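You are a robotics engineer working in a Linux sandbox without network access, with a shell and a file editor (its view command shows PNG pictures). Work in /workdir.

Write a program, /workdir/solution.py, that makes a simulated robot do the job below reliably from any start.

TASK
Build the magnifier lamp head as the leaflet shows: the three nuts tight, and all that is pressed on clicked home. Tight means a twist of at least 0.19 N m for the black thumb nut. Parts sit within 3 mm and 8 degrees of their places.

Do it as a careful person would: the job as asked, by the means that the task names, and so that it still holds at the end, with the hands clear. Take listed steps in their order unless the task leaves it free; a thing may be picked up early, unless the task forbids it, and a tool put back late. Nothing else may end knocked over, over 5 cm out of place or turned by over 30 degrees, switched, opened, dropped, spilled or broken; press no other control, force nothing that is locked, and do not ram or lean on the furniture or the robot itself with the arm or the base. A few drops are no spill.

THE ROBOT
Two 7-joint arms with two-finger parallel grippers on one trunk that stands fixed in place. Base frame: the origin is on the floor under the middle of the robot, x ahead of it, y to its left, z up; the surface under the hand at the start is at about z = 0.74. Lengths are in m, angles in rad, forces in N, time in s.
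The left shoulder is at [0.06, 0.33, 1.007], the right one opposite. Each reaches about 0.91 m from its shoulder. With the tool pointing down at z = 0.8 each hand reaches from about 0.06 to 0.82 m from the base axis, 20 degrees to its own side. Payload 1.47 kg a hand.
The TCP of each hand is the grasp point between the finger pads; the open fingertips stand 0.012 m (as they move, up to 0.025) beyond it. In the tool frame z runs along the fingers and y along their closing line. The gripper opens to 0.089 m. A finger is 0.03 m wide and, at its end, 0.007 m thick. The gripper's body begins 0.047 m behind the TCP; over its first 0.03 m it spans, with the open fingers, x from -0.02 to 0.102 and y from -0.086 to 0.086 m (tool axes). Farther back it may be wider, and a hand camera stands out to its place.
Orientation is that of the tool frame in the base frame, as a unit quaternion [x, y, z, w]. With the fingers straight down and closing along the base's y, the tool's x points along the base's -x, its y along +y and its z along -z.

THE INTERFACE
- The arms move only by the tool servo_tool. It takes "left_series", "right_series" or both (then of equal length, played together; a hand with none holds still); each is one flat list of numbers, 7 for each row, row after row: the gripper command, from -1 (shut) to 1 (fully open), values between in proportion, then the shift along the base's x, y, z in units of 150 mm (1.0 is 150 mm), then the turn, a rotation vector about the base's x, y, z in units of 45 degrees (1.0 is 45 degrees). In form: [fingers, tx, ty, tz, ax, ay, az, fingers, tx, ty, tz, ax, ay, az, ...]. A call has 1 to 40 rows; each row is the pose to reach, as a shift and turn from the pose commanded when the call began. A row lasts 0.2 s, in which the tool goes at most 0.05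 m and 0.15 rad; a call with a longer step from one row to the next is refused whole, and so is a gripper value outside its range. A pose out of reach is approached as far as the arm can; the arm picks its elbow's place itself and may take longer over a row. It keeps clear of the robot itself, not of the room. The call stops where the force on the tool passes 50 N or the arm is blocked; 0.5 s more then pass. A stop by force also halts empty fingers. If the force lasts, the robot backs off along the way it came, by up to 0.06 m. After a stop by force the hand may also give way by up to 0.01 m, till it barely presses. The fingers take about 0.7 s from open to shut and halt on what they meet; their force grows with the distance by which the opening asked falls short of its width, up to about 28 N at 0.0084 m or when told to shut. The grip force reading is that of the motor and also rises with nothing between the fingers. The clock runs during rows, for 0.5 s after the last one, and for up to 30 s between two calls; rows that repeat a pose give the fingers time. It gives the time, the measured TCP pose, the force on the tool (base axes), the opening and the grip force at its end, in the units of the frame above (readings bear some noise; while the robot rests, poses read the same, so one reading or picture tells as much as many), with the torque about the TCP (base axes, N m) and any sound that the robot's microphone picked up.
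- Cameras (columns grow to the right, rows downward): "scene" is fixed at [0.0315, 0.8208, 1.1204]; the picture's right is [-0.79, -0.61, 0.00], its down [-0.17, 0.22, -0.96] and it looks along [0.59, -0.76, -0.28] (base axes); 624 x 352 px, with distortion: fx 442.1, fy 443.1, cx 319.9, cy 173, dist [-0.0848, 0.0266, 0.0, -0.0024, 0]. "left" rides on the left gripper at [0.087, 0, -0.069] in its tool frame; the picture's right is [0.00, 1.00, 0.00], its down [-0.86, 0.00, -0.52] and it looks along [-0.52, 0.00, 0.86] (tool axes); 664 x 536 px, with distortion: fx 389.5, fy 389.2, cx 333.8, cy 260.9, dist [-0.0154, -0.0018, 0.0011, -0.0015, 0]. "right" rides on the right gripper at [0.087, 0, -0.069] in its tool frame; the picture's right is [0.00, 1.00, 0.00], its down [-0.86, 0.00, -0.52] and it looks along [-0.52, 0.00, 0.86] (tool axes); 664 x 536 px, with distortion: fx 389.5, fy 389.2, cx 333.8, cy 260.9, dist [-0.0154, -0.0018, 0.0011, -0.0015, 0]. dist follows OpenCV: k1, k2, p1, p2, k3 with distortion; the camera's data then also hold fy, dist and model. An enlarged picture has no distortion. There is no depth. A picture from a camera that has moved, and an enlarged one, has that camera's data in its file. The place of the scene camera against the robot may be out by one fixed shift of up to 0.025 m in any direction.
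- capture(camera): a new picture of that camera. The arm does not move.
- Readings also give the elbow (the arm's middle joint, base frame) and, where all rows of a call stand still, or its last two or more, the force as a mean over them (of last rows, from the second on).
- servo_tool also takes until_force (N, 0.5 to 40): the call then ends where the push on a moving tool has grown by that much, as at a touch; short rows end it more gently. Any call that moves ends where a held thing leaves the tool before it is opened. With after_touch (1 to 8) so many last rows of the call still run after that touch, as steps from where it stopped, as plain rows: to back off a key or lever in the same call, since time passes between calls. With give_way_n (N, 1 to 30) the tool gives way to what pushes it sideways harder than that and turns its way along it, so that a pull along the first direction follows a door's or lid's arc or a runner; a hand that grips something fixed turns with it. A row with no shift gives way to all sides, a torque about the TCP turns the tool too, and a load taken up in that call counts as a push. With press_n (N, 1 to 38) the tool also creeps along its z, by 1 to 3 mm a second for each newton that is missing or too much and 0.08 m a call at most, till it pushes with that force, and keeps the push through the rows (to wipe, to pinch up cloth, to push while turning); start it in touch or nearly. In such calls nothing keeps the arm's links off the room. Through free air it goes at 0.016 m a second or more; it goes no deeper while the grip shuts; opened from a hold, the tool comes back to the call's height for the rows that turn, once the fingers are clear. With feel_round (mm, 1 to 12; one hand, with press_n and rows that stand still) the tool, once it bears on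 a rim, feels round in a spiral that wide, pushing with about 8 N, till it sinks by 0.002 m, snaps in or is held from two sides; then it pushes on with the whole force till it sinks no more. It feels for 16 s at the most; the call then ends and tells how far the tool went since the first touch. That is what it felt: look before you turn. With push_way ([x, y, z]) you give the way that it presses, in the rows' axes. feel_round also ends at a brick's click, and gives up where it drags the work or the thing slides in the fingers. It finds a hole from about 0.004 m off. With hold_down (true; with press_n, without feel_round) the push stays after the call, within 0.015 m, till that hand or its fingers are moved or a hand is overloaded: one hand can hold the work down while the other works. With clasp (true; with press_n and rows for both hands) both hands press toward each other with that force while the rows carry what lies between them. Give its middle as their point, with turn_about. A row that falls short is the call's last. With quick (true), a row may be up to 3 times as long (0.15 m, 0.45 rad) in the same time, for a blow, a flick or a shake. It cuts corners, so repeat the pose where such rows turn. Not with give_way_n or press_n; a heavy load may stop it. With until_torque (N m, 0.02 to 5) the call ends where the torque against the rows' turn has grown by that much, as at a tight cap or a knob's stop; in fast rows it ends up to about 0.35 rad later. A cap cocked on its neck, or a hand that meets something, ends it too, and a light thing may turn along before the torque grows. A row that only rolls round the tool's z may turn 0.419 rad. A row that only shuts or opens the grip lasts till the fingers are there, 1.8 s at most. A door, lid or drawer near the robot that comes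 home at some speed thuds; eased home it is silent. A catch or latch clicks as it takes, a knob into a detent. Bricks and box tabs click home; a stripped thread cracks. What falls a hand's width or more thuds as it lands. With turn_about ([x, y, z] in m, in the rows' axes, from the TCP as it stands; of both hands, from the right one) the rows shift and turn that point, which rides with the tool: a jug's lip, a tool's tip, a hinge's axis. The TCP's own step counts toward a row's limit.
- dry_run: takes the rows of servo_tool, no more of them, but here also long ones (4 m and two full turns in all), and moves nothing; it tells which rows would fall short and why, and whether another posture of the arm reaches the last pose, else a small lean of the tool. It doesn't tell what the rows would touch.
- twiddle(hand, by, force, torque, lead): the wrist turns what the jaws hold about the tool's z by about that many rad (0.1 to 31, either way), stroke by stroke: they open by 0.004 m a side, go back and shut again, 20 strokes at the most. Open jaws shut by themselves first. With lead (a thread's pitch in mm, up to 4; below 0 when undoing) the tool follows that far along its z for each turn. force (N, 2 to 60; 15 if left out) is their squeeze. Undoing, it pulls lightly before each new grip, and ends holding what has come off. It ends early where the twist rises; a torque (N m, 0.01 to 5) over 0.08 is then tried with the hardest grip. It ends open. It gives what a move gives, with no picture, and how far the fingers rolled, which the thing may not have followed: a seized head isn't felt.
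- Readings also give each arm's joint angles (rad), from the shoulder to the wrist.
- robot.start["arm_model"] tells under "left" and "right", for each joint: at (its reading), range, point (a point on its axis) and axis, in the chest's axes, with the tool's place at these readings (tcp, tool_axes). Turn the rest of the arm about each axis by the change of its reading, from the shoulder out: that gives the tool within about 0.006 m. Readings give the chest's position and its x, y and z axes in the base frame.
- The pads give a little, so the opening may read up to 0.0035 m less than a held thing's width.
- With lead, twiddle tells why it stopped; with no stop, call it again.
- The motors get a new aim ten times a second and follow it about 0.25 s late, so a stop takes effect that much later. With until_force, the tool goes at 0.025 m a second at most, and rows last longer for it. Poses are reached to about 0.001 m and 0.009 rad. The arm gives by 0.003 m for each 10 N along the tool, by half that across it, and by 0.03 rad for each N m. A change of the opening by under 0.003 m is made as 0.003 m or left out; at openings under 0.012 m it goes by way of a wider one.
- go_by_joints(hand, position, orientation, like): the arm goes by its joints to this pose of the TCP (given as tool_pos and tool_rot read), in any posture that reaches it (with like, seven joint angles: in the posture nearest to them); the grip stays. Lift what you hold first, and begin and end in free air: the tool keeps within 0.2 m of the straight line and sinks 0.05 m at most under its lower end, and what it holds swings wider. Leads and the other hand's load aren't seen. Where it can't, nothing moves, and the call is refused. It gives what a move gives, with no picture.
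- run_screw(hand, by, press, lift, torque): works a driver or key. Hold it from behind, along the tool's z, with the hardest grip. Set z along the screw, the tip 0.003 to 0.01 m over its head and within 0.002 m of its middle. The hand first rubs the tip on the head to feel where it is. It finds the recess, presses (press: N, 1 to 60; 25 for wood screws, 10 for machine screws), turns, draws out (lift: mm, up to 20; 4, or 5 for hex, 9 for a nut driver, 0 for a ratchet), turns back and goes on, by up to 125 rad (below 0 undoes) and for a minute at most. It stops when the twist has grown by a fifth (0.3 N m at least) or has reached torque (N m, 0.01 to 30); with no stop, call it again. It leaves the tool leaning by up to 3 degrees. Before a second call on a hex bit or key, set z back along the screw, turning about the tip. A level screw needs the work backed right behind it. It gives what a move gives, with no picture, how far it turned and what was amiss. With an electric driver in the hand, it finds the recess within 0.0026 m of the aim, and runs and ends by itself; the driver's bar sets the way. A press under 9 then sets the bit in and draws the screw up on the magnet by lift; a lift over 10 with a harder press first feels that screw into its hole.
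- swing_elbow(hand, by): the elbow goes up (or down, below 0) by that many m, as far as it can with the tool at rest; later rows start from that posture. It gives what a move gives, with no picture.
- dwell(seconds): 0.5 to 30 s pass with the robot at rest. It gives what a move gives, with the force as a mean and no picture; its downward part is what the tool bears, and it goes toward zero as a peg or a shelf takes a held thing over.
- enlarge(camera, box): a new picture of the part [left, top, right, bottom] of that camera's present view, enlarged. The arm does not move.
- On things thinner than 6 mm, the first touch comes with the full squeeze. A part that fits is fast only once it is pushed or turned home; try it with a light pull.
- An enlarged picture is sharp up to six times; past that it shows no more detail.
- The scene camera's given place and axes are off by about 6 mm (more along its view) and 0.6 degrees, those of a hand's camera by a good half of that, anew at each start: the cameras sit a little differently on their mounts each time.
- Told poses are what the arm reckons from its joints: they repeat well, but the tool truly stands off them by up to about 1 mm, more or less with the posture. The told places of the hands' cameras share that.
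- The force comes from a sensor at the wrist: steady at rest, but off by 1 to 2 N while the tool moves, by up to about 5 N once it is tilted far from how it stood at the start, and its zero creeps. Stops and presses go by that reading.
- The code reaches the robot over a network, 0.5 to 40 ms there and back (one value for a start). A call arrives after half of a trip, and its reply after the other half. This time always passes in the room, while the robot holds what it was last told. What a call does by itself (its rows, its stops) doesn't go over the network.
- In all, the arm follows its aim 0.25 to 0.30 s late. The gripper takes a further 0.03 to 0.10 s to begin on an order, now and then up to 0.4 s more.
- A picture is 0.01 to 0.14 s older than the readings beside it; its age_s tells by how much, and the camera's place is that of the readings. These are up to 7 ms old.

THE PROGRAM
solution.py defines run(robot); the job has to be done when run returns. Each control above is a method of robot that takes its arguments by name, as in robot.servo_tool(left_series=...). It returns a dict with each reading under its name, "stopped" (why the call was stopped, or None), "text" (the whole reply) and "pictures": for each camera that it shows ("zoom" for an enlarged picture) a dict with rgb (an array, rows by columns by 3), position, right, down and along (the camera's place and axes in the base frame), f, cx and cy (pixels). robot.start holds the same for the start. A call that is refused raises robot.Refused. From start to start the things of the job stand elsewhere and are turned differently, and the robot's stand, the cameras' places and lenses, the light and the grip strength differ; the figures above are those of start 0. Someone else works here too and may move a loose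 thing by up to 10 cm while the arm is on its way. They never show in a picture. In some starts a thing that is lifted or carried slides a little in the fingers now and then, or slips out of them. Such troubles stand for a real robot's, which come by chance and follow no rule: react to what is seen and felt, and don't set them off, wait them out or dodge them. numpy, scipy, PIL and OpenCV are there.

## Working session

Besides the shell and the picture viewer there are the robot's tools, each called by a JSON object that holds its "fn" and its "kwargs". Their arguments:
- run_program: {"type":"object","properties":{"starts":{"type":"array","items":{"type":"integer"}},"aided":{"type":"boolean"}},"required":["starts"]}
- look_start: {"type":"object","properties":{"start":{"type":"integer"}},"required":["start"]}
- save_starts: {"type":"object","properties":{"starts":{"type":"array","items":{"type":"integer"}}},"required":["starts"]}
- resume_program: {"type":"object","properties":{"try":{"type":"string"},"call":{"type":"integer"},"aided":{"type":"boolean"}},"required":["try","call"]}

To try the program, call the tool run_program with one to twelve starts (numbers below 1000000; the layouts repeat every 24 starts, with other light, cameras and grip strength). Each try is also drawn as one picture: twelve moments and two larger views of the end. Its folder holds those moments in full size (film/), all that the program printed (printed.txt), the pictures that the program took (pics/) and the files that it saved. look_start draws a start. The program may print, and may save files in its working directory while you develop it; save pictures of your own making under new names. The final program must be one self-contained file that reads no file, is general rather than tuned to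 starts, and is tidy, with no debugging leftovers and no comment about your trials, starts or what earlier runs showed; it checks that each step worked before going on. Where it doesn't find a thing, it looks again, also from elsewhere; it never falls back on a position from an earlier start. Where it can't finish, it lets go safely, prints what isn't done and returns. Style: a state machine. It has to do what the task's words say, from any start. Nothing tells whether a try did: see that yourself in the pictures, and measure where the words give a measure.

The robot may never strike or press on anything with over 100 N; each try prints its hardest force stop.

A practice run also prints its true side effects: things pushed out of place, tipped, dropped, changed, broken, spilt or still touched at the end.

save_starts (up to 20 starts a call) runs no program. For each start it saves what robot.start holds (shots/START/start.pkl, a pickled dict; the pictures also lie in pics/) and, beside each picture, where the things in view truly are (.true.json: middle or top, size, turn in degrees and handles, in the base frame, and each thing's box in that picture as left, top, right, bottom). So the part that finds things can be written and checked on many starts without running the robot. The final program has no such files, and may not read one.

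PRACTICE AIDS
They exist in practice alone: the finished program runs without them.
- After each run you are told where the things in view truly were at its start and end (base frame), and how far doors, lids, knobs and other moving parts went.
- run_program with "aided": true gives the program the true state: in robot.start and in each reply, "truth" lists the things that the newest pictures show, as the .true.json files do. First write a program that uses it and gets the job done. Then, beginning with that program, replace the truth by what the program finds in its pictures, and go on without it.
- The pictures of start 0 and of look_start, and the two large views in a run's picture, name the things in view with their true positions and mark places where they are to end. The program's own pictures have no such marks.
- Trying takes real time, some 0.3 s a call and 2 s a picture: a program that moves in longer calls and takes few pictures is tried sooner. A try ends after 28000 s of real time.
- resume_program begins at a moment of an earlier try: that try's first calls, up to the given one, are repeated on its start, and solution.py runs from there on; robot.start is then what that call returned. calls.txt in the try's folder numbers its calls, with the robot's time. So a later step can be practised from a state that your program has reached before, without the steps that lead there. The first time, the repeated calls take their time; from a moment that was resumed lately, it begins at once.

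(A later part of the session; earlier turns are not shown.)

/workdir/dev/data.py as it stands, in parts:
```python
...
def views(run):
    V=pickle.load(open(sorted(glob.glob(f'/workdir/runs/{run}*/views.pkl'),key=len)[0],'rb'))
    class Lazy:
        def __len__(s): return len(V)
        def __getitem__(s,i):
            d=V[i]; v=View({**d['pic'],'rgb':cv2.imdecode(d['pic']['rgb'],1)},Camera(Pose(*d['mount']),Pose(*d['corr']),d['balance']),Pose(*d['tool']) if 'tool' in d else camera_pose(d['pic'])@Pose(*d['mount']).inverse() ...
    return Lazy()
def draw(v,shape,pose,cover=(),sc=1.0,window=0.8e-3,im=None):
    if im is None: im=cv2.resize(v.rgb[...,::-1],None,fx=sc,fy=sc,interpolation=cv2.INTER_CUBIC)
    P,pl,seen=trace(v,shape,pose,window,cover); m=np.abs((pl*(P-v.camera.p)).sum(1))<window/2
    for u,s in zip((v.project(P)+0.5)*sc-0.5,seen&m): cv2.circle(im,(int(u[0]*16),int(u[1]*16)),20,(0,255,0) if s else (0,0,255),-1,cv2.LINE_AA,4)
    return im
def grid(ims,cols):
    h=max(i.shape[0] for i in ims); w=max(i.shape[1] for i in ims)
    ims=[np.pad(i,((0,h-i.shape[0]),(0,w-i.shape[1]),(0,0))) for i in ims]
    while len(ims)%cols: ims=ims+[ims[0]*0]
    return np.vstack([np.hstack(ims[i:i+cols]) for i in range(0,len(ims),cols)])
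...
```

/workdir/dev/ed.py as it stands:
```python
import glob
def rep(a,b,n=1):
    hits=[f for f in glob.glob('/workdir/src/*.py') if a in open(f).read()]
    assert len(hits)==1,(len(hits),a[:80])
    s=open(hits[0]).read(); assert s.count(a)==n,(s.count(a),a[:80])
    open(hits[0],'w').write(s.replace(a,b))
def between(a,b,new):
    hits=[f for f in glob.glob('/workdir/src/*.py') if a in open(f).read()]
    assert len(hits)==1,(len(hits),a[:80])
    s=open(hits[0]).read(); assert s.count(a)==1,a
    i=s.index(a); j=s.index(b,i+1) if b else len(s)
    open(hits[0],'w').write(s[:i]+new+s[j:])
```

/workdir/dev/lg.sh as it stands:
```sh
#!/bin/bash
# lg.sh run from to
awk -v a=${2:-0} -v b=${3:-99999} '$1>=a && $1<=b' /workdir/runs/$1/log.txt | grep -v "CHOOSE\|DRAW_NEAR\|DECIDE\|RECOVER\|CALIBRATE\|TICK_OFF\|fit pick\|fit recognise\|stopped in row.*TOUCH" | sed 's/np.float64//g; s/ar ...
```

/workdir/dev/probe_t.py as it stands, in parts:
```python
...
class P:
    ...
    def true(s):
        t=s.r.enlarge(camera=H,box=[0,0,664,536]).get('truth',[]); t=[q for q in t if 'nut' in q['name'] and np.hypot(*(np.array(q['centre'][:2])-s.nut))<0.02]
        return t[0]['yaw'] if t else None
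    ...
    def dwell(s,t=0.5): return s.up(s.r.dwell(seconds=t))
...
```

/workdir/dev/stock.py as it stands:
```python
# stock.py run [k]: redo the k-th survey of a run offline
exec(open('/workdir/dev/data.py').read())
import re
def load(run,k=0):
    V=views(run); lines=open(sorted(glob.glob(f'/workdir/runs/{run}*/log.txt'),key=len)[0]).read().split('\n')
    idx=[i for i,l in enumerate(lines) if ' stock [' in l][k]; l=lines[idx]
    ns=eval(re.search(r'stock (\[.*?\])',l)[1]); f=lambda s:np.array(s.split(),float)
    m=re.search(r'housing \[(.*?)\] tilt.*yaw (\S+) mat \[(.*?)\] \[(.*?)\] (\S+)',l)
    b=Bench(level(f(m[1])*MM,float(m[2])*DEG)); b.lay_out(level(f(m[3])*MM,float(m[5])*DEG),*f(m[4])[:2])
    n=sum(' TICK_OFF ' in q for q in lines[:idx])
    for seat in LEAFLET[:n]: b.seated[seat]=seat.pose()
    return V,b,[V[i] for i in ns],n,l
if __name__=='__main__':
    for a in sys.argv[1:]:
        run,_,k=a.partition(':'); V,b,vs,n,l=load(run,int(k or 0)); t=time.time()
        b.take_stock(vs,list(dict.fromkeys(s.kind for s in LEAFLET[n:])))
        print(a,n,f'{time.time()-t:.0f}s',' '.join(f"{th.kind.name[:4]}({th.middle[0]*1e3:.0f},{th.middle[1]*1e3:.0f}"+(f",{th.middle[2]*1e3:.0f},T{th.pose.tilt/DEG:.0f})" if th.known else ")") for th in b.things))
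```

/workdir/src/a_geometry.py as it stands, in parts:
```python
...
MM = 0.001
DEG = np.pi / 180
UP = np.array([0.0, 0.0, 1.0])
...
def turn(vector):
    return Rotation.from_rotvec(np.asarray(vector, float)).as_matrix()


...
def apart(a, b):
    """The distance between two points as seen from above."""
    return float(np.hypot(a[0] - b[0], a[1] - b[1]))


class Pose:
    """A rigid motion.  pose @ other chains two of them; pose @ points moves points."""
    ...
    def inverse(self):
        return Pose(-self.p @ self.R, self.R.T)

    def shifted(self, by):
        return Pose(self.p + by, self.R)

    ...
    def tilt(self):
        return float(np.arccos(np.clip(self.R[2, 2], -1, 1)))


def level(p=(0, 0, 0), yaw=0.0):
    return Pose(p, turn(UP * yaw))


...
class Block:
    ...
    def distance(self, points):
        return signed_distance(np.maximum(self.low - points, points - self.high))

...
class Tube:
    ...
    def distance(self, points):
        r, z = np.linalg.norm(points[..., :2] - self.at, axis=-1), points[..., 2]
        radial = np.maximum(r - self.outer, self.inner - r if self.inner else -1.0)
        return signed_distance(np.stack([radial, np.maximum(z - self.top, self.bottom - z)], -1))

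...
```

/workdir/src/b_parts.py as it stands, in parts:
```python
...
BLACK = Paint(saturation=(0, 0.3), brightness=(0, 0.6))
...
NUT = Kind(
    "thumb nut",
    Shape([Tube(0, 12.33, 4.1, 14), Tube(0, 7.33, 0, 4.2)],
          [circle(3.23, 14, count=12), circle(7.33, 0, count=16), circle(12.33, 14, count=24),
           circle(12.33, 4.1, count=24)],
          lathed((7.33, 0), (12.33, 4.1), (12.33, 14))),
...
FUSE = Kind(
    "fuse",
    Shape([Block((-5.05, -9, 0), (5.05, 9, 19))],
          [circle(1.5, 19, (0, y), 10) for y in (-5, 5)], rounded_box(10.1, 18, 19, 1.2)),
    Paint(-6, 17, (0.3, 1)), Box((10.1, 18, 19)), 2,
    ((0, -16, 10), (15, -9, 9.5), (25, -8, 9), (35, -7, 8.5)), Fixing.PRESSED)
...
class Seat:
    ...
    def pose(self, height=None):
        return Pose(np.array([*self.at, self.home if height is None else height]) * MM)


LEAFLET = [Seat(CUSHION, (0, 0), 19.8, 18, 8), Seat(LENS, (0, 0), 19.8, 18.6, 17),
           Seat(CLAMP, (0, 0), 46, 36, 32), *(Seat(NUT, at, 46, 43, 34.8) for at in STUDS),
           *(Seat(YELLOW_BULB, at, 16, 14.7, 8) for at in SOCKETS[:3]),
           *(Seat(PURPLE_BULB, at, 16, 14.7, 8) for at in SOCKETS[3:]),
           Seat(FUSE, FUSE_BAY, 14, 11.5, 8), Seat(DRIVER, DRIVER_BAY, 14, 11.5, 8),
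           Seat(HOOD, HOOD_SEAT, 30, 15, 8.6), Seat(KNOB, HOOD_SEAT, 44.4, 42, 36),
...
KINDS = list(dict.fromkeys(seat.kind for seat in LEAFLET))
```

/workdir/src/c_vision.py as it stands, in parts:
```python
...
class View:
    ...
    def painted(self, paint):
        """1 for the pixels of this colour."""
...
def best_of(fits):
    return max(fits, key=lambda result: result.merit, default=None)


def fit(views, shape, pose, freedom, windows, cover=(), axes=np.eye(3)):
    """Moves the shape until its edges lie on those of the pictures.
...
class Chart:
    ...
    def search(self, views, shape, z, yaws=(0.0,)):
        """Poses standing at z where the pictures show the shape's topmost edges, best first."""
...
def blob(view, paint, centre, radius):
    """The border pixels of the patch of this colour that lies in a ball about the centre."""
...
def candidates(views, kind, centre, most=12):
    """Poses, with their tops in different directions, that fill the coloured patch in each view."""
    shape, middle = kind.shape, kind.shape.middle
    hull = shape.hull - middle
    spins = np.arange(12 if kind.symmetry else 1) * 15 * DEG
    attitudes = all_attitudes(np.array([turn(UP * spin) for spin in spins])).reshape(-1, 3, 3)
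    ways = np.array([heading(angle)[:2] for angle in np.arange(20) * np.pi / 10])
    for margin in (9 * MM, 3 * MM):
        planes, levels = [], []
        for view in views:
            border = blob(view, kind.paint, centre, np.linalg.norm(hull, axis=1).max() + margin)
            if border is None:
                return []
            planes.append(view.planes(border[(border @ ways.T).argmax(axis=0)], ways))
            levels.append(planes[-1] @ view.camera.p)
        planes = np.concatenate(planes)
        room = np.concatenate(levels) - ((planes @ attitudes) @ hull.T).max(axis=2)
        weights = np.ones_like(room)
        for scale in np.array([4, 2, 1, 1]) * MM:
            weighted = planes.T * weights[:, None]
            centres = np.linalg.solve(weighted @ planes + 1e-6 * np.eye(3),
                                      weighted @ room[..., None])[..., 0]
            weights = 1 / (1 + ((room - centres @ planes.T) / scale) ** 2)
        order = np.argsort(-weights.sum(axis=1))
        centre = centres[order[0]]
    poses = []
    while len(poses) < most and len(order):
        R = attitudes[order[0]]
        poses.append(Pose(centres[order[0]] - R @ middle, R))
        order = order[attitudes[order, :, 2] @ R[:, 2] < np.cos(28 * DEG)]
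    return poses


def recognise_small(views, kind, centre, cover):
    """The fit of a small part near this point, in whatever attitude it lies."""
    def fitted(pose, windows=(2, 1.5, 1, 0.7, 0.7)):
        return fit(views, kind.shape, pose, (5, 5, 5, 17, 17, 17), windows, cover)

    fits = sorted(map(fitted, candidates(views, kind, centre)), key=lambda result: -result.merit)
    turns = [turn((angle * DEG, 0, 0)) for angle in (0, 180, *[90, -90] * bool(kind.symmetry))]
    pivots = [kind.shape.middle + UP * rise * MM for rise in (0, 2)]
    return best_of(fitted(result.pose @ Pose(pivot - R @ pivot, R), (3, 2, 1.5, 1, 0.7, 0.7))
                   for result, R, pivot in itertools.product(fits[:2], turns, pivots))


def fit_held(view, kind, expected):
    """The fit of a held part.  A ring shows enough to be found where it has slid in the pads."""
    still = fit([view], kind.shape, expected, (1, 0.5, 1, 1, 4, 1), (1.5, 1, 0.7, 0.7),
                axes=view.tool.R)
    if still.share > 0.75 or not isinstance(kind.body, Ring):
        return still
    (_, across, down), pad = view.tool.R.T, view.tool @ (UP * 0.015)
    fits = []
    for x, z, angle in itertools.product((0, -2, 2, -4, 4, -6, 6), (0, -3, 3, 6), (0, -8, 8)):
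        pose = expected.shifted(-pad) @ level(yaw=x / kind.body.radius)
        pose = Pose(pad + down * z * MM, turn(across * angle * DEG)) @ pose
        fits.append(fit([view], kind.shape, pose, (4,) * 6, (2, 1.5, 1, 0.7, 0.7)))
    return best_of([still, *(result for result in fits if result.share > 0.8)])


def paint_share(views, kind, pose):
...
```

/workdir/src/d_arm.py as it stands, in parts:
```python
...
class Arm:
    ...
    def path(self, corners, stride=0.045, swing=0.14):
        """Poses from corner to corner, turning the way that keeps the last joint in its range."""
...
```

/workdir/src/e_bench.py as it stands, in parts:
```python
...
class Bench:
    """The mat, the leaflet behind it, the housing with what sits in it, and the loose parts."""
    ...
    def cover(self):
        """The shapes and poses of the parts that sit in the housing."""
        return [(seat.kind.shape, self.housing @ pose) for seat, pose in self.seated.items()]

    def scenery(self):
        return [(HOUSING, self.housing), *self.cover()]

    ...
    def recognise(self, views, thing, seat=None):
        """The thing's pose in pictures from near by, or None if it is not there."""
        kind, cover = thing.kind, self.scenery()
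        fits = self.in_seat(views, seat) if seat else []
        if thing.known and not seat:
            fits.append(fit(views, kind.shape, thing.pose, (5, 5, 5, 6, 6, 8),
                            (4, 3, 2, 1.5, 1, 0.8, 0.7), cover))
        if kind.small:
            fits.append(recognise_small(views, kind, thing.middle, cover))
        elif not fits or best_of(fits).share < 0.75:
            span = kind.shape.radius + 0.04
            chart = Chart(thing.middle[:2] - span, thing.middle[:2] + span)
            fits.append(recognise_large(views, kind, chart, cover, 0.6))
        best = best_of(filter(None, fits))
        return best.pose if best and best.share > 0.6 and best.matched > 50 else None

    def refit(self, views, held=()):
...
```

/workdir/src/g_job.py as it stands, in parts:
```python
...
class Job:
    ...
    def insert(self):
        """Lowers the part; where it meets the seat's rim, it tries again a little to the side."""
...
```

```bash
cd /workdir; awk '$1>=410 && $1<=500' runs/038_start9/log.txt | grep "stroke\|refit\|#" | sed 's/  */ /g' | cut -c1-120; python3 dev/moves.py $(ls runs | grep "^029\|^034\|^037\|^038") 2>/dev/null | grep -v " 2[01]mm" | awk '{print}' | grep -v "^03[478]_start\(1\|2\|3\|4\|6\|7\|8\|10\) " | cut -c1-130 | head -24
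```

```text
 417.0 stroke 64.2 [691.3 -12.7 816.6] [ 0.2 0.4 -0.4] 0.02 [ 1.7 -1.4 -0.5] 0.0 0.0248 
 424.5 stroke 64.1 [691.2 -12.8 816.1] [ 0.3 0.2 -0.1] 0.01 [ 0.5 1. -0.5] 0.01 0.024 
 432.4 stroke 63.8 [691.6 -12.6 816.7] [ 0.7 -0.5 -0.5] 0.0 [ 0.6 -2. -0.5] 0.04 0.0243 
 440.2 stroke 63.8 [691.3 -12.5 816.1] [ 0.4 -0.3 -0.4] -0.02 [ 0.3 -2.1 -0.3] 0.02 0.0248 
 447.5 stroke 64.1 [691.8 -12.8 817. ] [ 0.5 -0.5 -0.5] 0.02 [ 3.1 -0.4 -0.5] 0.01 0.0248 
 455.0 stroke 63.8 [691. -12.6 816.4] [ 0. 0. -0.5] 0.0 [-0.4 0.7 -0.6] 0.03 0.0243 
 462.9 stroke 64.1 [691.6 -12.8 815.9] [ 0.3 0.2 -0.4] -0.01 [ 1.9 -1.5 -0.4] -0.01 0.024 
 472.3 stroke 63.8 [691.5 -12.6 815.7] [-0.1 0.5 -0.4] 0.01 [-2.4 0.8 0.3] 0.03 0.0248 
 480.0 stroke 64.3 [691.4 -12.8 816.2] [ 0.4 0.4 -0.5] 0.0 [ 2.2 -1.2 -0.9] 0.0 0.0248 
 487.5 stroke 63.6 [691.8 -12.6 815.9] [-1.4 -0.6 0.2] -0.01 [-1.1 -1.6 -0.3] 0.03 0.0248 
 489.5 fit refit [71] 298/326 moved [-0.1 -0.1 -0.2] [ 0.1 -0. 0.1] at [622.5 -8.7 750. ]
 496.0 stroke 64.2 [691.4 -12.5 815.8] [-0.8 1.1 -0.5] 0.0 [-1.3 0.2 -0.1] 0.03 0.024 
```

```bash
cd /workdir; ls runs | tr '\n' ' ' | sed 's/_start/:/g'; for r in $(ls runs | grep "^02[5-9]\|^03[0-356]\|^034_start12\|^037_start12\|038_start1[24]"); do python3 dev/moves.py $r 2>/dev/null; done | grep -v " 2[012]mm" | awk '$NF+0>6' | grep -v "bulb\|fuse\|driver" | cut -c1-130 | head -24
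```

```text
002:0 003:0 004:0 006:0 007:0 008:0 009:0 010:0 011:0 012:0 013:2 014:10 014:11 014:14 014:16 014:17 014:4 014:6 015:0 016:0 017:2 018:0 019:0 019:2 019:4 020:0 020:2 020:4 021:0 022:0 023:0 023:2 023:4 024:2 025:2 026:2 027:0 027:2 027:4 028:0 028:2 028:4 028:6 029:0 029:1 029:11 029:2 029:3 029:4 029:5 029:9 030:4 031:4 032:4 033:11 033:2 034:1 034:10 034:12 034:2 034:3 034:4 034:6 034:7 034:8 035:12 035:16 035:17 035:7 036:12 037:1 037:10 037:12 037:2 037:3 037:4 037:6 037:7 037:8 038:0 038:10 038:12 038:13 038:14 038:15 038:5 038:7 038:8 038:9 034_start12 65->66 SURVEY cushion ring [ 655. -340.  754.] [ 628. -325.  756.] T 2 31mm
037_start12 59->60 INSPECT black thumb nut [ 632. -459.  747.] [ 643. -420.  757.] T 0 42mm
037_start12 106->107 INSPECT black thumb nut [ 370. -193.  752.] [ 410. -187.  762.] T 90 42mm
038_start12 59->60 INSPECT black thumb nut [ 632. -459.  747.] [ 643. -415.  757.] T 0 46mm
038_start12 96->97 INSPECT black thumb nut [ 370. -193.  752.] [ 409. -186.  757.] T 0 40mm
038_start14 90->91 INSPECT black thumb nut [ 478. -175.  751.] [ 511. -172.  757.] T 0 34mm
```

```bash
cd /workdir; dev/lg.sh 038_start15 600 1500 230 | grep "recognise\|TROUBLE\|stock" | sed 's/neck h.*diffus([0-9,]*)//' | head -24 | cut -c1-200
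```

```text
 621.0 recognise thumb nut [73, 74, 75] (([566.3, -43.2, 792.8]), 0.4, (-3.4)) was [566. -43.1 792. ] TRUE [566. -43. 793.] T0 y-21.0 1.1s
 631.0 recognise thumb nut [76, 77, 78] None was [377.8 -48.6 755. ] TRUE [375. -51. 749.] T24 y85.0 0.8s
 631.0 TROUBLE the thumb nut is not where it was
 678.5 stock [79, 80, 81, 82, 83, 84, 85, 86]  thumb (430,-245) thumb (376,-50) thumb (559,-134) thumb (684,415) thumb (516,-148) thumb (486,-146) thumb (427,-89) thumb (466,-140) thumb (442,-127) thu
 695.4 recognise thumb nut [88, 89, 90] (([ 431.1, -242.6, 757. ]), 0.1, (1.5)) was [ 430.3 -245.1 755. ] TRUE [ 431. -243. 757.] T0 y-90.0 0.8s
 1004.4 recognise thumb nut [100, 101, 102] (([475.9, 8.6, 792.3]), 0.2, (-0.4)) was [475.7 8.8 791.8] TRUE [476. 10. 792.] T0 y49.0 1.0s
 1021.1 recognise thumb nut [103, 104, 105] None was [ 559.3 -134.1 755. ] TRUE [566. -43. 793.] T0 y-21.0 0.0s
 1021.1 TROUBLE the thumb nut is not where it was
 1067.7 stock [106, 107, 108, 109, 110, 111, 112, 113]  thumb (376,-52) thumb (558,-134) thumb (502,-148) thumb (684,415) thumb (523,-146) thumb (427,-89) thumb (454,-134) thumb (459,52) thumb (585,-8
 1084.1 recognise thumb nut [115, 116, 117] None was [ 502.3 -147.6 755. ] TRUE [566. -43. 793.] T0 y-21.0 0.0s
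 1099.4 recognise thumb nut [118, 119, 120] None was [683.8 414.9 755. ] TRUE [476. 10. 792.] T0 y49.0 0.0s
 1114.3 recognise thumb nut [121, 122, 123] None was [ 523.3 -146.1 755. ] TRUE [566. -43. 793.] T0 y-21.0 0.0s
 1125.3 recognise thumb nut [124, 125, 126] None was [427.3 -89.1 769. ] TRUE [375. -51. 749.] T23 y84.0 0.7s
 1135.1 recognise thumb nut [127, 128, 129] None was [ 454.3 -134.1 755. ] TRUE [375. -51. 749.] T23 y84.0 0.0s
 1150.4 recognise thumb nut [130, 131, 132] None was [458.8 51.9 755. ] TRUE [476. 10. 792.] T0 y49.0 0.0s
 1167.1 recognise thumb nut [133, 134, 135] None was [584.8 -89.1 769. ] TRUE [566. -43. 793.] T0 y-21.0 0.8s
 1179.3 recognise thumb nut [136, 137, 138] None was [427.3 -3.6 769. ] TRUE [476. 10. 792.] T0 y49.0 0.0s
 1188.6 recognise thumb nut [139, 140, 141] None was [511.3 -63.6 769. ] TRUE [566. -43. 793.] T0 y-21.0 0.0s
 1205.9 recognise thumb nut [142, 143, 144] None was [685.3 62.4 755. ] TRUE [566. -43. 793.] T0 y-21.0 0.0s
 1224.0 recognise thumb nut [145, 146, 147] None was [376.3 -51.6 755. ] TRUE [375. -51. 749.] T23 y84.0 0.8s
 1234.6 recognise thumb nut [148, 149, 150] None was [ 557.8 -134.1 755. ] TRUE [566. -43. 793.] T0 y-21.0 0.0s
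 1234.6 TROUBLE no thumb nut is in sight
 1281.4 stock [151, 152, 153, 154, 155, 156, 157, 158]  thumb (376,-50) thumb (718,415) thumb (414,-94) thumb (436,-122) thumb (759,410) thumb (502,-148) thumb (430,1) thumb (480,-56) thumb (583,1) th
 1301.0 recognise thumb nut [160, 161, 162] None was [718.3 414.9 755. ] TRUE [476. 10. 792.] T0 y49.0 0.0s
```

```bash
cd /workdir; cat > /tmp/t.py <<'EOF'
import sys; sys.argv=sys.argv[:1]
__name__='x'
exec(open('/workdir/dev/stock.py').read())
V,b,vs,n,l=load('038_start15',0)
ims=[]
for ns in ([76,77,78],[145,146,147]):
    vs=[V[i] for i in ns]; c=np.array([377,-50,755])*MM
    print([ (p@NUT.shape.middle*1e3).round() for p in candidates(vs,NUT,c)[:2]])
    r=recognise_small(vs,NUT,c,b.scenery()); print(r and (r.pose@NUT.shape.middle*1e3,r.pose.tilt/DEG,r.matched,r.visible,r.share))
    for v in vs:
        im=draw(v,NUT.shape,r.pose,sc=0.5); m=cv2.resize(v.painted(BLACK),im.shape[1::-1])>0.5
        cs=cv2.findContours(m.astype(np.uint8),cv2.RETR_LIST,cv2.CHAIN_APPROX_NONE)[0]; cv2.drawContours(im,cs,-1,(255,0,255),1); ims.append(im[::-1,::-1])
cv2.imwrite('/tmp/a.png',grid(ims[:3],3))
EOF
python3 /tmp/t.py; grep -n "^def blob" -A22 src/c_vision.py; grep -n "def painted" -A22 src/c_vision.py
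```

```text
[array([373., -49., 748.]), array([376., -50., 751.])]
(array([374.8, -50.4, 749.4]), 24.735998472970042, 263, 286, 0.9195804195804196)
[array([373., -49., 748.]), array([374., -49., 750.])]
(array([374. , -49.3, 748.1]), 25.08440015278664, 141, 284, 0.4964788732394366)
334:def blob(view, paint, centre, radius):
335-    """The border pixels of the patch of this colour that lies in a ball about the centre."""
336-    middle, reach = view.project(centre), view.f * radius / view.depth(centre)
337-    disc = cv2.circle(np.zeros(view.rgb.shape[:2], np.uint8), middle.astype(int), int(reach), 1, -1)
338-    brush = cv2.getStructuringElement(cv2.MORPH_ELLIPSE, (2 * int(reach / 22) + 1,) * 2)
339-    mask = cv2.morphologyEx(disc * view.painted(paint).astype(np.uint8), cv2.MORPH_CLOSE, brush)
340-    mask = cv2.morphologyEx(mask, cv2.MORPH_OPEN, brush)
341-    borders = cv2.findContours(mask, cv2.RETR_EXTERNAL, cv2.CHAIN_APPROX_SIMPLE)[0]
342-    border = max(borders, key=lambda b: cv2.contourArea(cv2.convexHull(b)), default=None)
343-    if border is None or cv2.contourArea(cv2.convexHull(border)) < 0.25 * reach ** 2:
344-        return None
345-    return border[:, 0].astype(float)
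346-
347-
348-def all_attitudes(spins):
349-    """Turns that point a part's top in all directions, with each of these spins about it."""
350-    height = np.linspace(1, -1, 240)
351-    tops = [np.sqrt(1 - z * z) * heading(2.39996 * i) + z * UP for i, z in enumerate(height)]
352-    return np.array([turn(turn_onto(UP, top)) for top in tops])[:, None] @ spins
353-
354-
355-def candidates(views, kind, centre, most=12):
356-    """Poses, with their tops in different directions, that fill the coloured patch in each view."""
55:    def painted(self, paint):
56-        """1 for the pixels of this colour."""
57-        hue, saturation, value = cv2.split(self.hsv)
58-        brightness = value / np.percentile(value[::4, ::4], 60)
59-        return ((abs(wrap(hue - paint.hue, 360)) < paint.spread)
60-                & (paint.saturation[0] <= saturation) & (saturation <= paint.saturation[1])
61-                & (paint.brightness[0] <= brightness) & (brightness <= paint.brightness[1])
62-                ).astype(np.float32)
63-
64-    def project(self, points):
65-        local = (points - self.camera.p) @ self.camera.R
66-        return local[..., :2] / np.maximum(local[..., 2:], 1e-3) * self.f + self.c
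67-
68-    def depth(self, points):
69-        return (points - self.camera.p) @ self.camera.R[:, 2]
70-
71-    def rays(self, pixels):
72-        flat = (np.asarray(pixels, float) - self.c) / self.f
73-        return np.concatenate([flat, np.ones_like(flat[..., :1])], axis=-1) @ self.camera.R.T
74-
75-    def planes(self, pixels, normals):
76-        """The normals of the planes through the camera and lines in the picture."""
77-        offset = -(normals * (pixels - self.c)).sum(axis=-1, keepdims=True) / self.f
```

View /tmp/a.png

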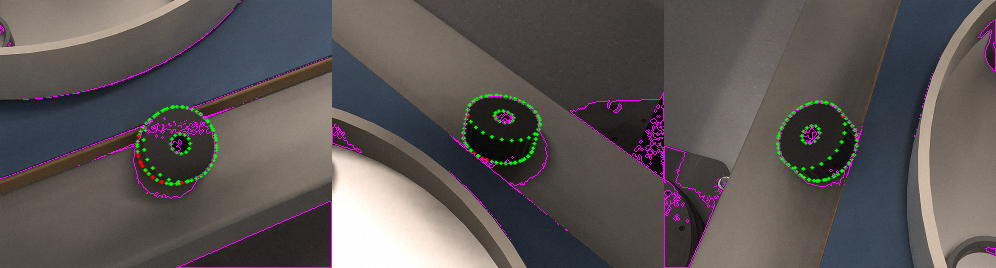

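```bash
cd /workdir; cat > dev/smalls.py <<'EOF'
# smalls.py kindword runs...: redo logged recognitions of small parts, from jittered centres
import sys; ARGS=sys.argv[1:]; sys.argv=sys.argv[:1]
__name__='x'
exec(open('/workdir/dev/stock.py').read())
if os.environ.get('PATCH'): exec(open(os.environ['PATCH']).read())
f=lambda s:np.array(s.split(),float); rng=np.random.default_rng(0); shares=[]; bad=0; t0=time.time(); ghosts=[]
for run in ARGS[1:]:
    V=views(run); n=0; H=None
    for l in open(f'/workdir/runs/{run}/log.txt'):
        if m:=re.search(r'housing \[(.*?)\] tilt.*yaw (\S+) mat',l): H=level(f(m[1])*MM,float(m[2])*DEG)
        if H and (m:=re.search(r'fit refit .* at \[(.*?)\]',l)): H=level(f(m[1])*MM,H.yaw)
        n+=' TICK_OFF ' in l
        m=re.search(r'  recognise (.*?) (\[\d.*?\]) .*was \[(.*?)\] TRUE \[(.*?)\] T(\d+)',l)
        if not m or ARGS[0] not in m[1]: continue
        kind=next(k for k in KINDS if k.name==m[1]); was,true,tilt=f(m[3])*MM,f(m[4])*MM,int(m[5])
        if not kind.small or true[2]>0.785: continue
        b=Bench(H); b.seated={s:s.pose() for s in LEAFLET[:n]}; vs=[V[i] for i in eval(m[2])]
        if apart(was,true)>0.03:
            if os.environ.get('GHOST'):
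                r=recognise_small(vs,kind,was,b.scenery())
                if r: ghosts.append(round(r.share,2))
            continue
        for k in range(2):
            c=was+k*rng.normal(0,2.5,3)*MM; r=recognise_small(vs,kind,c,b.scenery())
            ok=r and np.linalg.norm(r.pose@kind.shape.middle-true)<1.8*MM+(kind is NUT)*0.6*MM and abs(r.pose.tilt/DEG-tilt)<6
            shares.append(r.share if r else 0)
            if not ok or r.share<0.65: bad+=1; print(run,m[2],kind.name,true*1e3,tilt,'->',r and (r.pose@kind.shape.middle*1e3,round(r.pose.tilt/DEG),round(r.share,2)))
print(len(shares),'bad',bad,'share pct',np.percentile(shares,[2,10,50]).round(2)*100,f'{(time.time()-t0)/len(shares):.1f}s each','ghosts',sorted(ghosts)[-6:])
EOF
(GHOST=1 python3 dev/smalls.py nut 038_start{0,5,9,12,13,14,15} > /tmp/o1 2>&1 & python3 dev/smalls.py u 038_start{5,12,13,14} > /tmp/o2 2>&1; wait); cat /tmp/o1 /tmp/o2 | cut -c1-170
```

```text
038_start12 [75, 76, 77] thumb nut [ 439. -340.  757.] 0 -> (array([ 438. , -338. ,  758.3]), 1, 0.91)
038_start12 [75, 76, 77] thumb nut [ 439. -340.  757.] 0 -> (array([ 438. , -338. ,  758.3]), 1, 0.91)
038_start12 [97, 98, 99] thumb nut [ 409. -186.  757.] 0 -> (array([ 407.7, -184. ,  758.4]), 2, 0.88)
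038_start12 [97, 98, 99] thumb nut [ 409. -186.  757.] 0 -> (array([ 407.7, -184. ,  758.4]), 2, 0.88)
038_start15 [145, 146, 147] thumb nut [375. -51. 749.] 23 -> (array([374. , -49.3, 748.1]), 25, 0.5)
038_start15 [145, 146, 147] thumb nut [375. -51. 749.] 23 -> (array([374. , -49.3, 748.1]), 25, 0.5)
038_start15 [187, 188, 189] thumb nut [375. -51. 749.] 23 -> (array([372.5, -47.9, 747.4]), 58, 0.53)
038_start15 [187, 188, 189] thumb nut [375. -51. 749.] 23 -> (array([372.5, -47.9, 747.4]), 58, 0.53)
038_start15 [232, 233, 234] thumb nut [375. -51. 749.] 23 -> (array([372.8, -48. , 747.5]), 60, 0.5)
038_start15 [232, 233, 234] thumb nut [375. -51. 749.] 23 -> (array([372.8, -48. , 747.5]), 60, 0.5)
038_start15 [274, 275, 276] thumb nut [375. -51. 749.] 23 -> (array([374.1, -50.8, 749.2]), 126, 0.49)
038_start15 [274, 275, 276] thumb nut [375. -51. 749.] 23 -> (array([372.7, -48.1, 747.4]), 58, 0.48)
038_start15 [319, 320, 321] thumb nut [375. -51. 749.] 23 -> (array([372.9, -50.3, 748.6]), 27, 0.51)
038_start15 [319, 320, 321] thumb nut [375. -51. 749.] 23 -> (array([372.9, -50.3, 748.6]), 27, 0.51)
62 bad 14 share pct [49. 51. 93.] 0.8s each ghosts [0.45, 0.45]
038_start12 [75, 76, 77] thumb nut [ 439. -340.  757.] 0 -> (array([ 438. , -338. ,  758.3]), 1, 0.91)
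038_start12 [75, 76, 77] thumb nut [ 439. -340.  757.] 0 -> (array([ 438. , -338. ,  758.3]), 1, 0.91)
038_start12 [97, 98, 99] thumb nut [ 409. -186.  757.] 0 -> (array([ 407.7, -184. ,  758.4]), 2, 0.88)
038_start12 [97, 98, 99] thumb nut [ 409. -186.  757.] 0 -> (array([ 407.7, -184. ,  758.4]), 2, 0.88)
038_start12 [198, 199, 200] fuse [ 449. -384.  755.] 90 -> (array([ 447.8, -383. ,  756.3]), 89, 0.97)
038_start12 [198, 199, 200] fuse [ 449. -384.  755.] 90 -> (array([ 447.8, -383. ,  756.3]), 89, 0.97)
038_start12 [202, 203, 204] fuse [ 452. -371.  759.] 0 -> (array([ 452.4, -371.9,  763. ]), 1, 0.68)
038_start12 [202, 203, 204] fuse [ 452. -371.  759.] 0 -> (array([ 452.4, -371.9,  763. ]), 1, 0.68)
120 bad 8 share pct [81. 89. 96.] 0.8s each ghosts []
```

```bash
cd /workdir; cat > /tmp/e.py <<'EOF'
import sys; sys.path.insert(0,'dev')
from ed import *
between('''def recognise_small(views''','''def fit_held''','''def recognise_small(views, kind, centre, cover):
    """The fit of a small part near this point, in whatever attitude it lies.

    Where the fit is poor, a shadow may have passed for its colour, or its edge for the part's.
    """
    def fitted(pose, windows=(2, 1.5, 1, 0.7, 0.7)):
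        return fit(views, kind.shape, pose, (5, 5, 5, 17, 17, 17), windows, cover)

    turns = [turn((angle * DEG, 0, 0)) for angle in (0, 180, *[90, -90] * bool(kind.symmetry))]
    pivots = [kind.shape.middle + UP * rise * MM for rise in (0, 2)]
    fits = []
    for shade in (1.0, 0.75, 0.55):
        paint = replace(kind.paint, brightness=np.multiply(kind.paint.brightness, shade))
        rough = sorted(map(fitted, candidates(views, kind.shape, paint, centre)),
                       key=lambda result: -result.merit)
        fits += [fitted(result.pose @ Pose(pivot - R @ pivot, R), (3, 2, 1.5, 1, 0.7, 0.7))
                 for result, R, pivot in itertools.product(rough[:2], turns, pivots)]
        if fits and best_of(fits).share < 0.85:
            pose = best_of(fits).pose
            fits += [fitted(pose.shifted(np.multiply(step, 2.5 * MM)))
                     for step in itertools.product((-1, 0, 1), repeat=3)]
        if kind.paint is not BLACK or not fits or best_of(fits).share > 0.85:
            break
    return best_of(fits)


''')
rep('''def candidates(views, kind, centre, most=12):''','''def candidates(views, kind, paint, centre, most=12):''')
rep('blob(view, kind.paint, centre,','blob(view, paint, centre,')
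rep('candidates(views, kind.shape, paint, centre)','candidates(views, kind, paint, centre)')
EOF
python3 /tmp/e.py; (GHOST=1 python3 dev/smalls.py nut 038_start{0,5,9,13,14,15} > /tmp/o1 2>&1 & python3 dev/smalls.py fuse 038_start{5,12,13,14} > /tmp/o2 2>&1; wait); cat /tmp/o1 /tmp/o2 | cut -c1-170; grep -n "^def best_of" -A5 src/c_vision.py; grep -n "def merit" -B8 -A4 src/c_vision.py
```

```text
038_start15 [187, 188, 189] thumb nut [375. -51. 749.] 23 -> (array([372.5, -47.9, 747.4]), 58, 0.53)
038_start15 [187, 188, 189] thumb nut [375. -51. 749.] 23 -> (array([372.5, -47.9, 747.4]), 58, 0.53)
038_start15 [232, 233, 234] thumb nut [375. -51. 749.] 23 -> (array([372.6, -47.9, 747.3]), 58, 0.57)
038_start15 [319, 320, 321] thumb nut [375. -51. 749.] 23 -> (array([372.9, -50.8, 749.4]), 29, 0.54)
038_start15 [319, 320, 321] thumb nut [375. -51. 749.] 23 -> (array([372.9, -50.8, 749.4]), 29, 0.54)
50 bad 5 share pct [53. 84. 93.] 1.3s each ghosts [0.56, 0.56]
038_start12 [198, 199, 200] fuse [ 449. -384.  755.] 90 -> (array([ 447.8, -383. ,  756.3]), 89, 0.97)
038_start12 [198, 199, 200] fuse [ 449. -384.  755.] 90 -> (array([ 447.8, -383. ,  756.3]), 89, 0.97)
038_start12 [202, 203, 204] fuse [ 452. -371.  759.] 0 -> (array([ 452.4, -371.9,  763. ]), 1, 0.69)
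038_start12 [202, 203, 204] fuse [ 452. -371.  759.] 0 -> (array([ 452.4, -371.9,  763. ]), 1, 0.69)
20 bad 4 share pct [69. 86. 99.] 1.3s each ghosts []
170:def best_of(fits):
171-    return max(fits, key=lambda result: result.merit, default=None)
172-
173-
174-def fit(views, shape, pose, freedom, windows, cover=(), axes=np.eye(3)):
175-    """Moves the shape until its edges lie on those of the pictures.
158-    matched: int
159-    visible: int
160-
161-    @property
162-    def share(self):
163-        return self.matched / max(self.visible, 1)
164-
165-    @property
166:    def merit(self):
167-        return self.matched - 0.5 * self.visible
168-
169-
170-def best_of(fits):
```

```bash
cd /workdir; cat > /tmp/t.py <<'EOF'
import sys; sys.argv=sys.argv[:1]
__name__='x'
exec(open('/workdir/dev/stock.py').read())
V,b,vs,n,l=load('038_start15',0)
good=recognise_small([V[i] for i in (76,77,78)],NUT,np.array([377,-50,755])*MM,b.scenery()).pose
ims=[]
for ns in ([187,188,189],[319,320,321]):
    vs=[V[i] for i in ns]; c=np.array([376,-50,755])*MM
    r=fit(vs,NUT.shape,good,(5,5,5,17,17,17),(2,1.5,1,0.7,0.7),b.scenery()); print('from good',r.pose@NUT.shape.middle*1e3,r.pose.tilt/DEG,r.matched,r.visible)
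    for sh in (1,0.75,0.55,0.4):
        paint=replace(BLACK,brightness=np.multiply(BLACK.brightness,sh))
        print(sh,[((p@NUT.shape.middle*1e3).round(),round(np.arccos(np.clip(p.R[:,2]@good.R[:,2],-1,1))/DEG)) for p in candidates(vs,NUT,paint,c)[:3]])
    for v in vs:
        im=draw(v,NUT.shape,r.pose,sc=0.5)
        for sh,col in ((1,(255,0,255)),(0.55,(0,255,255))):
            m=cv2.resize(v.painted(replace(BLACK,brightness=(0,0.6*sh))),im.shape[1::-1])>0.5
            cv2.drawContours(im,cv2.findContours(m.astype(np.uint8),cv2.RETR_LIST,cv2.CHAIN_APPROX_NONE)[0],-1,col,1)
        ims.append(im[::-1,::-1])
cv2.imwrite('/tmp/a.png',grid(ims[:3],3))
EOF
python3 /tmp/t.py | sed 's/array//g; s/  */ /g'
```

```text
from good [374.5 -50.5 749.4] 23.606828995984475 237 285
1 [(([373., -49., 748.]), 59), (([374., -49., 750.]), 133), (([373., -50., 749.]), 164)]
0.75 []
0.55 []
0.4 []
from good [374.7 -50.4 749.4] 23.81117150336709 259 285
1 [(([372., -49., 747.]), 74), (([374., -48., 748.]), 133), (([372., -48., 744.]), 46)]
0.75 []
0.55 []
0.4 []
```

View /tmp/a.png

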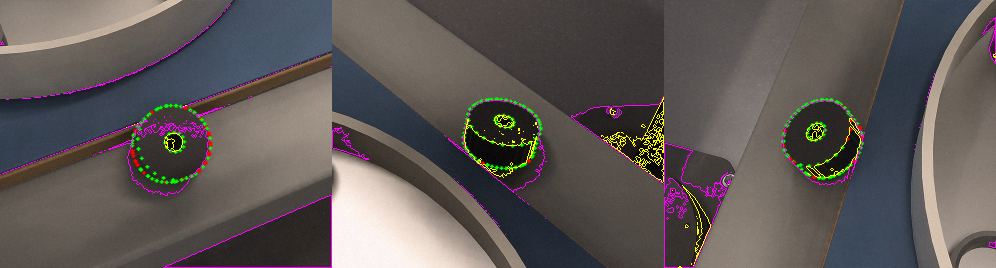

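```bash
cd /workdir; cat > /tmp/e.py <<'EOF'
import sys; sys.path.insert(0,'dev')
from ed import *
between('''def recognise_small(views''','''def fit_held''','''def recognise_small(views, kind, centre, cover):
    """The fit of a small part near this point, in whatever attitude it lies.

    A shadow may pass for its colour and mislead the first guesses, so more follow a poor fit.
    """
    def fitted(poses, windows=(2, 1.5, 1, 0.7, 0.7)):
        return sorted((fit(views, kind.shape, pose, (5, 5, 5, 17, 17, 17), windows, cover)
                       for pose in poses), key=lambda result: -result.merit)

    turns = [turn((angle * DEG, 0, 0)) for angle in (0, 180, *[90, -90] * bool(kind.symmetry))]
    pivots = [kind.shape.middle + UP * rise * MM for rise in (0, 2)]
    steps = np.array(list(itertools.product((-2, 0, 2), (-2, 0, 2), (-2, 0, 2)))) * MM
    guesses, fits = candidates(views, kind, centre), []
    for batch in (guesses[:14], guesses[14:]):
        rough = fitted(batch)
        fits += fitted((result.pose @ Pose(pivot - R @ pivot, R) for result in rough[:2]
                        for R in turns for pivot in pivots), (3, 2, 1.5, 1, 0.7, 0.7))
        for result in [best_of(fits), *rough[:4]]:
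            if result and best_of(fits).share < 0.8:
                fits += fitted(map(result.pose.shifted, steps))
        if not fits or best_of(fits).share >= 0.8:
            break
    return best_of(fits)


''')
rep('''def candidates(views, kind, paint, centre, most=12):''','''def candidates(views, kind, centre):''')
rep('blob(view, paint, centre, np','blob(view, kind.paint, centre, np')
rep('while len(poses) < most and len(order):','while len(order):')
rep('np.cos(28 * DEG)]','np.cos(22 * DEG)]')
EOF
python3 /tmp/e.py; (GHOST=1 python3 dev/smalls.py nut 038_start{0,5,9,13,14,15} > /tmp/o1 2>&1 & python3 dev/smalls.py u 038_start{5,12,13,14} > /tmp/o2 2>&1; wait); cat /tmp/o1 /tmp/o2 | grep -v "start12.*nut" | cut -c1-170
```

```text
50 bad 0 share pct [87. 89. 94.] 1.9s each ghosts [0.54, 0.6]
038_start12 [198, 199, 200] fuse [ 449. -384.  755.] 90 -> (array([ 447.8, -383. ,  756.3]), 89, 0.97)
038_start12 [198, 199, 200] fuse [ 449. -384.  755.] 90 -> (array([ 447.8, -383. ,  756.3]), 89, 0.97)
038_start12 [202, 203, 204] fuse [ 452. -371.  759.] 0 -> (array([ 452.4, -371.9,  763. ]), 1, 0.7)
038_start12 [202, 203, 204] fuse [ 452. -371.  759.] 0 -> (array([ 452.4, -371.9,  763. ]), 1, 0.7)
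120 bad 8 share pct [81. 89. 96.] 1.0s each ghosts []
```

```bash
cd /workdir; sed -i 's/if r: ghosts.append(round(r.share,2))/if r: ghosts.append(round(r.share,2)); r.share>0.5 and print("ghost",run,m[2],(b.housing.inverse()@(r.pose@kind.shape.middle))*1e3,round(r.pose.tilt\/DEG),r.matched,r.visible)/' dev/smalls.py; (GHOST=1 python3 dev/smalls.py nut 038_start{9,13,15} 037_start12 > /tmp/o1 2>&1 &
cat > /tmp/t.py <<'EOF'
import sys; sys.argv=sys.argv[:1]
__name__='x'
exec(open('/workdir/dev/stock.py').read())
V,b,vs,n,l=load('038_start12',0)
vs=[V[i] for i in (202,203,204)]
r=recognise_small(vs,FUSE,np.array([452,-371,759])*MM,b.scenery())
print([t for t in vs[0].d['truth'] if 'fuse' in t['name']][0]['centre'], [t for t in vs[2].d['truth'] if 'fuse' in t['name']][0]['centre'], r.pose@FUSE.shape.middle)
cv2.imwrite('/tmp/a.png',grid([draw(v,FUSE.shape,r.pose,sc=0.5)[::-1,::-1] for v in vs],3))
EOF
python3 /tmp/t.py; wait); grep ghost /tmp/o1 | cut -c1-150
```

```text
[0.452, -0.371, 0.759] [0.452, -0.371, 0.759] [ 0.5 -0.4  0.8]
ghost 038_start15 [124, 125, 126] [-74.7 -44.4   8.1] 59 62 114
ghost 038_start15 [253, 254, 255] [-73.4 -40.   12.2] 129 100 167
46 bad 10 share pct [ 0. 84. 91.] 1.9s each ghosts [0.54, 0.6]
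```

View /tmp/a.png

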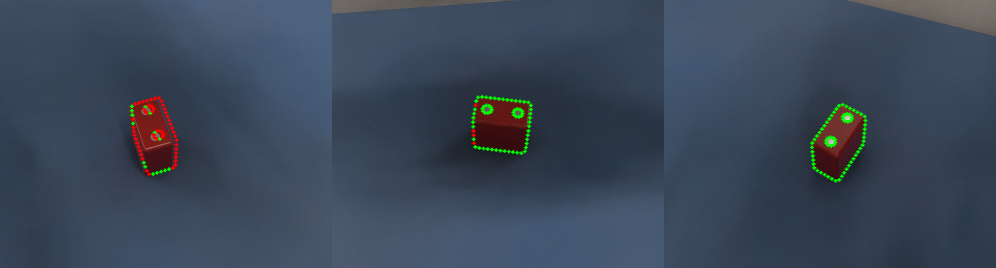

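```bash
cd /workdir; grep -v ghost /tmp/o1 | cut -c1-150; grep "recognise thumb" runs/037_start12/log.txt | grep -v "fit rec" | sed 's/np.float64//g; s/array//g; s/  */ /g' | cut -c1-150
```

```text
037_start12 [56, 57, 58] thumb nut [ 632. -459.  747.] 0 -> (array([ 631.2, -456.5,  747. ]), 1, 0.87)
037_start12 [56, 57, 58] thumb nut [ 632. -459.  747.] 0 -> (array([ 631.2, -456.5,  747.1]), 0, 0.92)
037_start12 [60, 61, 62] thumb nut [ 643. -420.  757.] 0 -> (array([ 641.6, -417.5,  757.2]), 1, 0.88)
037_start12 [60, 61, 62] thumb nut [ 643. -420.  757.] 0 -> (array([ 641.6, -417.5,  757.2]), 1, 0.88)
037_start12 [82, 83, 84] thumb nut [542.  30. 770.] 90 -> None
037_start12 [82, 83, 84] thumb nut [542.  30. 770.] 90 -> None
037_start12 [100, 101, 102] thumb nut [ 370. -193.  752.] 90 -> (array([ 368.5, -192.2,  753.9]), 90, 0.87)
037_start12 [100, 101, 102] thumb nut [ 370. -193.  752.] 90 -> (array([ 368.5, -192.2,  753.9]), 90, 0.87)
037_start12 [133, 134, 135] thumb nut [ 439. -340.  757.] 0 -> (array([ 438.6, -337.5,  759.1]), 1, 0.82)
037_start12 [133, 134, 135] thumb nut [ 439. -340.  757.] 0 -> (array([ 438.6, -337.5,  759.1]), 1, 0.82)
 320.0 recognise thumb nut [56, 57, 58] (([ 631.2, -456.5, 747.1]), 0.3, (-2.9)) was [ 628.5 -454.2 755. ] TRUE [ 632. -459. 747.] T0 y-79.0 0.8s
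 368.6 recognise thumb nut [60, 61, 62] (([ 641.6, -417.4, 757.2]), 0.8, (-0.7)) was [ 641.9 -417.3 757.2] TRUE [ 643. -420. 757.] T0 y-76.0 0.8s
 452.4 recognise thumb nut [73, 74, 75] None was [563.5 -42. 792.2] TRUE [542. 30. 770.] T90 y-104.0 0.3s
 460.9 recognise thumb nut [76, 77, 78] None was [588. 15.3 755. ] TRUE [542. 30. 770.] T90 y-104.0 0.0s
 470.8 recognise thumb nut [79, 80, 81] None was [ 591. -101.7 755. ] TRUE [542. 30. 770.] T90 y-104.0 0.0s
 486.3 recognise thumb nut [82, 83, 84] None was [547.5 52.8 755. ] TRUE [542. 30. 770.] T90 y-104.0 0.0s
 501.1 recognise thumb nut [85, 86, 87] None was [ 556.5 -140.7 755. ] TRUE [542. 30. 770.] T90 y-104.0 0.0s
 510.3 recognise thumb nut [88, 89, 90] None was [ 498. -145.2 755. ] TRUE [ 370. -193. 752.] T90 y-102.0 0.0s
 519.3 recognise thumb nut [91, 92, 93] None was [ 457.5 -136.2 755. ] TRUE [ 370. -193. 752.] T90 y-102.0 0.0s
 528.9 recognise thumb nut [94, 95, 96] None was [420. 15.3 755. ] TRUE [542. 30. 770.] T90 y-104.0 0.0s
 538.5 recognise thumb nut [97, 98, 99] None was [417. -94.2 755. ] TRUE [ 370. -193. 752.] T90 y-102.0 0.0s
 548.1 recognise thumb nut [100, 101, 102] (([ 368.6, -192.1, 753.9]), 89.9, (77.6)) was [ 370.5 -190.2 755. ] TRUE [ 370. -193. 752.] T90 y-102.0 0.8
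 566.9 recognise thumb nut [103, 104, 105] (([ 370.6, -193.2, 751.9]), 90.0, (77.5)) was [ 368.6 -192.1 753.9] TRUE [ 370. -193. 752.] T90 y-102.0 0.9
 619.8 recognise thumb nut [107, 108, 109] (([ 408.2, -185.9, 763.1]), 89.5, (-60.3)) was [ 410.9 -187.2 761.9] TRUE [ 410. -187. 762.] T90 y-59.0 0.8
 635.7 recognise thumb nut [110, 111, 112] (([ 410.6, -187.2, 762.5]), 90.2, (-58.5)) was [ 408.2 -185.9 763.1] TRUE [ 410. -187. 762.] T90 y-59.0 0.7
 689.7 recognise thumb nut [114, 115, 116] (([ 408.4, -184.7, 758.6]), 1.3, (2.4)) was [ 411.6 -187.5 758.8] TRUE [ 410. -185. 757.] T0 y10.0 0.8s
 779.0 recognise thumb nut [127, 128, 129] None was [563.4 -41.8 792.4] TRUE [515. -33. 781.] T0 y16.0 0.3s
 795.2 recognise thumb nut [130, 131, 132] None was [510. 61.8 755. ] TRUE [542. 30. 770.] T90 y-104.0 0.0s
 809.4 recognise thumb nut [133, 134, 135] (([ 438.6, -337.5, 759. ]), 1.4, (-2.6)) was [ 436.5 -338.7 755. ] TRUE [ 439. -340. 757.] T0 y3.0 0.7s
 1150.5 recognise thumb nut [145, 146, 147] (([564. , -43. , 792.4]), 0.5, (-0.6)) was [564.2 -42.8 792.2] TRUE [566. -44. 792.] T0 y19.0 1.0s
```

```bash
cd /workdir; cat > /tmp/e.py <<'EOF'
import sys; sys.path.insert(0,'dev')
from ed import *
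rep('''        best = best_of(filter(None, fits))
        return best.pose if best and best.share > 0.6 and best.matched > 50 else None
''','''        best = best_of(result for result in fits if result and min(
            shape.distance(pose.inverse() @ result.pose @ kind.shape.middle) - 2 * MM * kind.small
            for shape, pose in cover[:1]) > 0)
        return best.pose if best and best.share > 0.6 and best.matched > 50 else None
''') if 0 else None
EOF
sed -n '270,300p' runs/038_start0/calls.txt | cut -c1-150; ls runs/038_start0 runs/038_start0/film
```

```text
270 315.3 s dwell
271 315.3 s enlarge
272 315.9 s enlarge
273 317.1 s servo_tool
274 318.1 s dwell
275 318.9 s servo_tool
276 319.9 s dwell
277 320.6 s servo_tool
278 321.6 s dwell
279 322.4 s servo_tool
280 323.4 s dwell
281 324.1 s servo_tool
282 325.1 s dwell
283 325.9 s servo_tool
284 326.9 s dwell
285 327.6 s servo_tool
286 328.6 s dwell
287 329.4 s servo_tool
288 332.7 s servo_tool
289 333.7 s dwell
290 334.6 s servo_tool
291 335.8 s servo_tool
292 337.6 s servo_tool
293 338.6 s dwell
294 338.6 s enlarge
295 340.2 s servo_tool
296 341.2 s dwell
297 341.2 s enlarge
298 342.8 s servo_tool
299 343.8 s dwell
300 343.8 s enlarge
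runs/038_start0:
calls.txt
film
film.png
log.txt
pics
printed.txt
solution.py
views.pkl

runs/038_start0/film:
00_0s.png
01_36s.png
02_72s.png
03_112s.png
04_174s.png
05_240s.png
06_296s.png
07_411s.png
08_563s.png
09_696s.png
10_815s.png
11_911s.png
```

```bash
cd /workdir; cat > solution.py <<'EOF'
import numpy as np
def run(robot):
    def tell(tag):
        r = robot.capture(camera='right')
        print(tag, r.get('time_s'), [(t['name'][:4], [round(c*1e3,1) for c in t['centre']], t['tilt']) for t in r['truth'] if 'lens' in t['name'] or 'clamp' in t['name']])
    def go(g, dz, n, **k):
        r = robot.servo_tool(right_series=[v for i in range(n) for v in (g, 0, 0, dz*(i+1)/n/0.15, 0, 0, 0)], **k)
        print('  ', r['time_s'], r['right_tool_pos'], r['right_contact_force'], r['right_finger_gap'], r['text'].partition('heard')[2][:60])
    tell('start')
    go(-1, -0.0185, 13, until_force=3); tell('touched')
    robot.dwell(seconds=0.5)
    go(2*0.0116/0.0888-1, 0, 1); tell('let go')
    go(2*0.0116/0.0888-1, 0.025, 2); tell('up 25')
    go(2*0.0116/0.0888-1, 0.025, 1); tell('up 50')
    go(1, 0.01, 1); tell('open')
EOF
```

```text
(no output)
```

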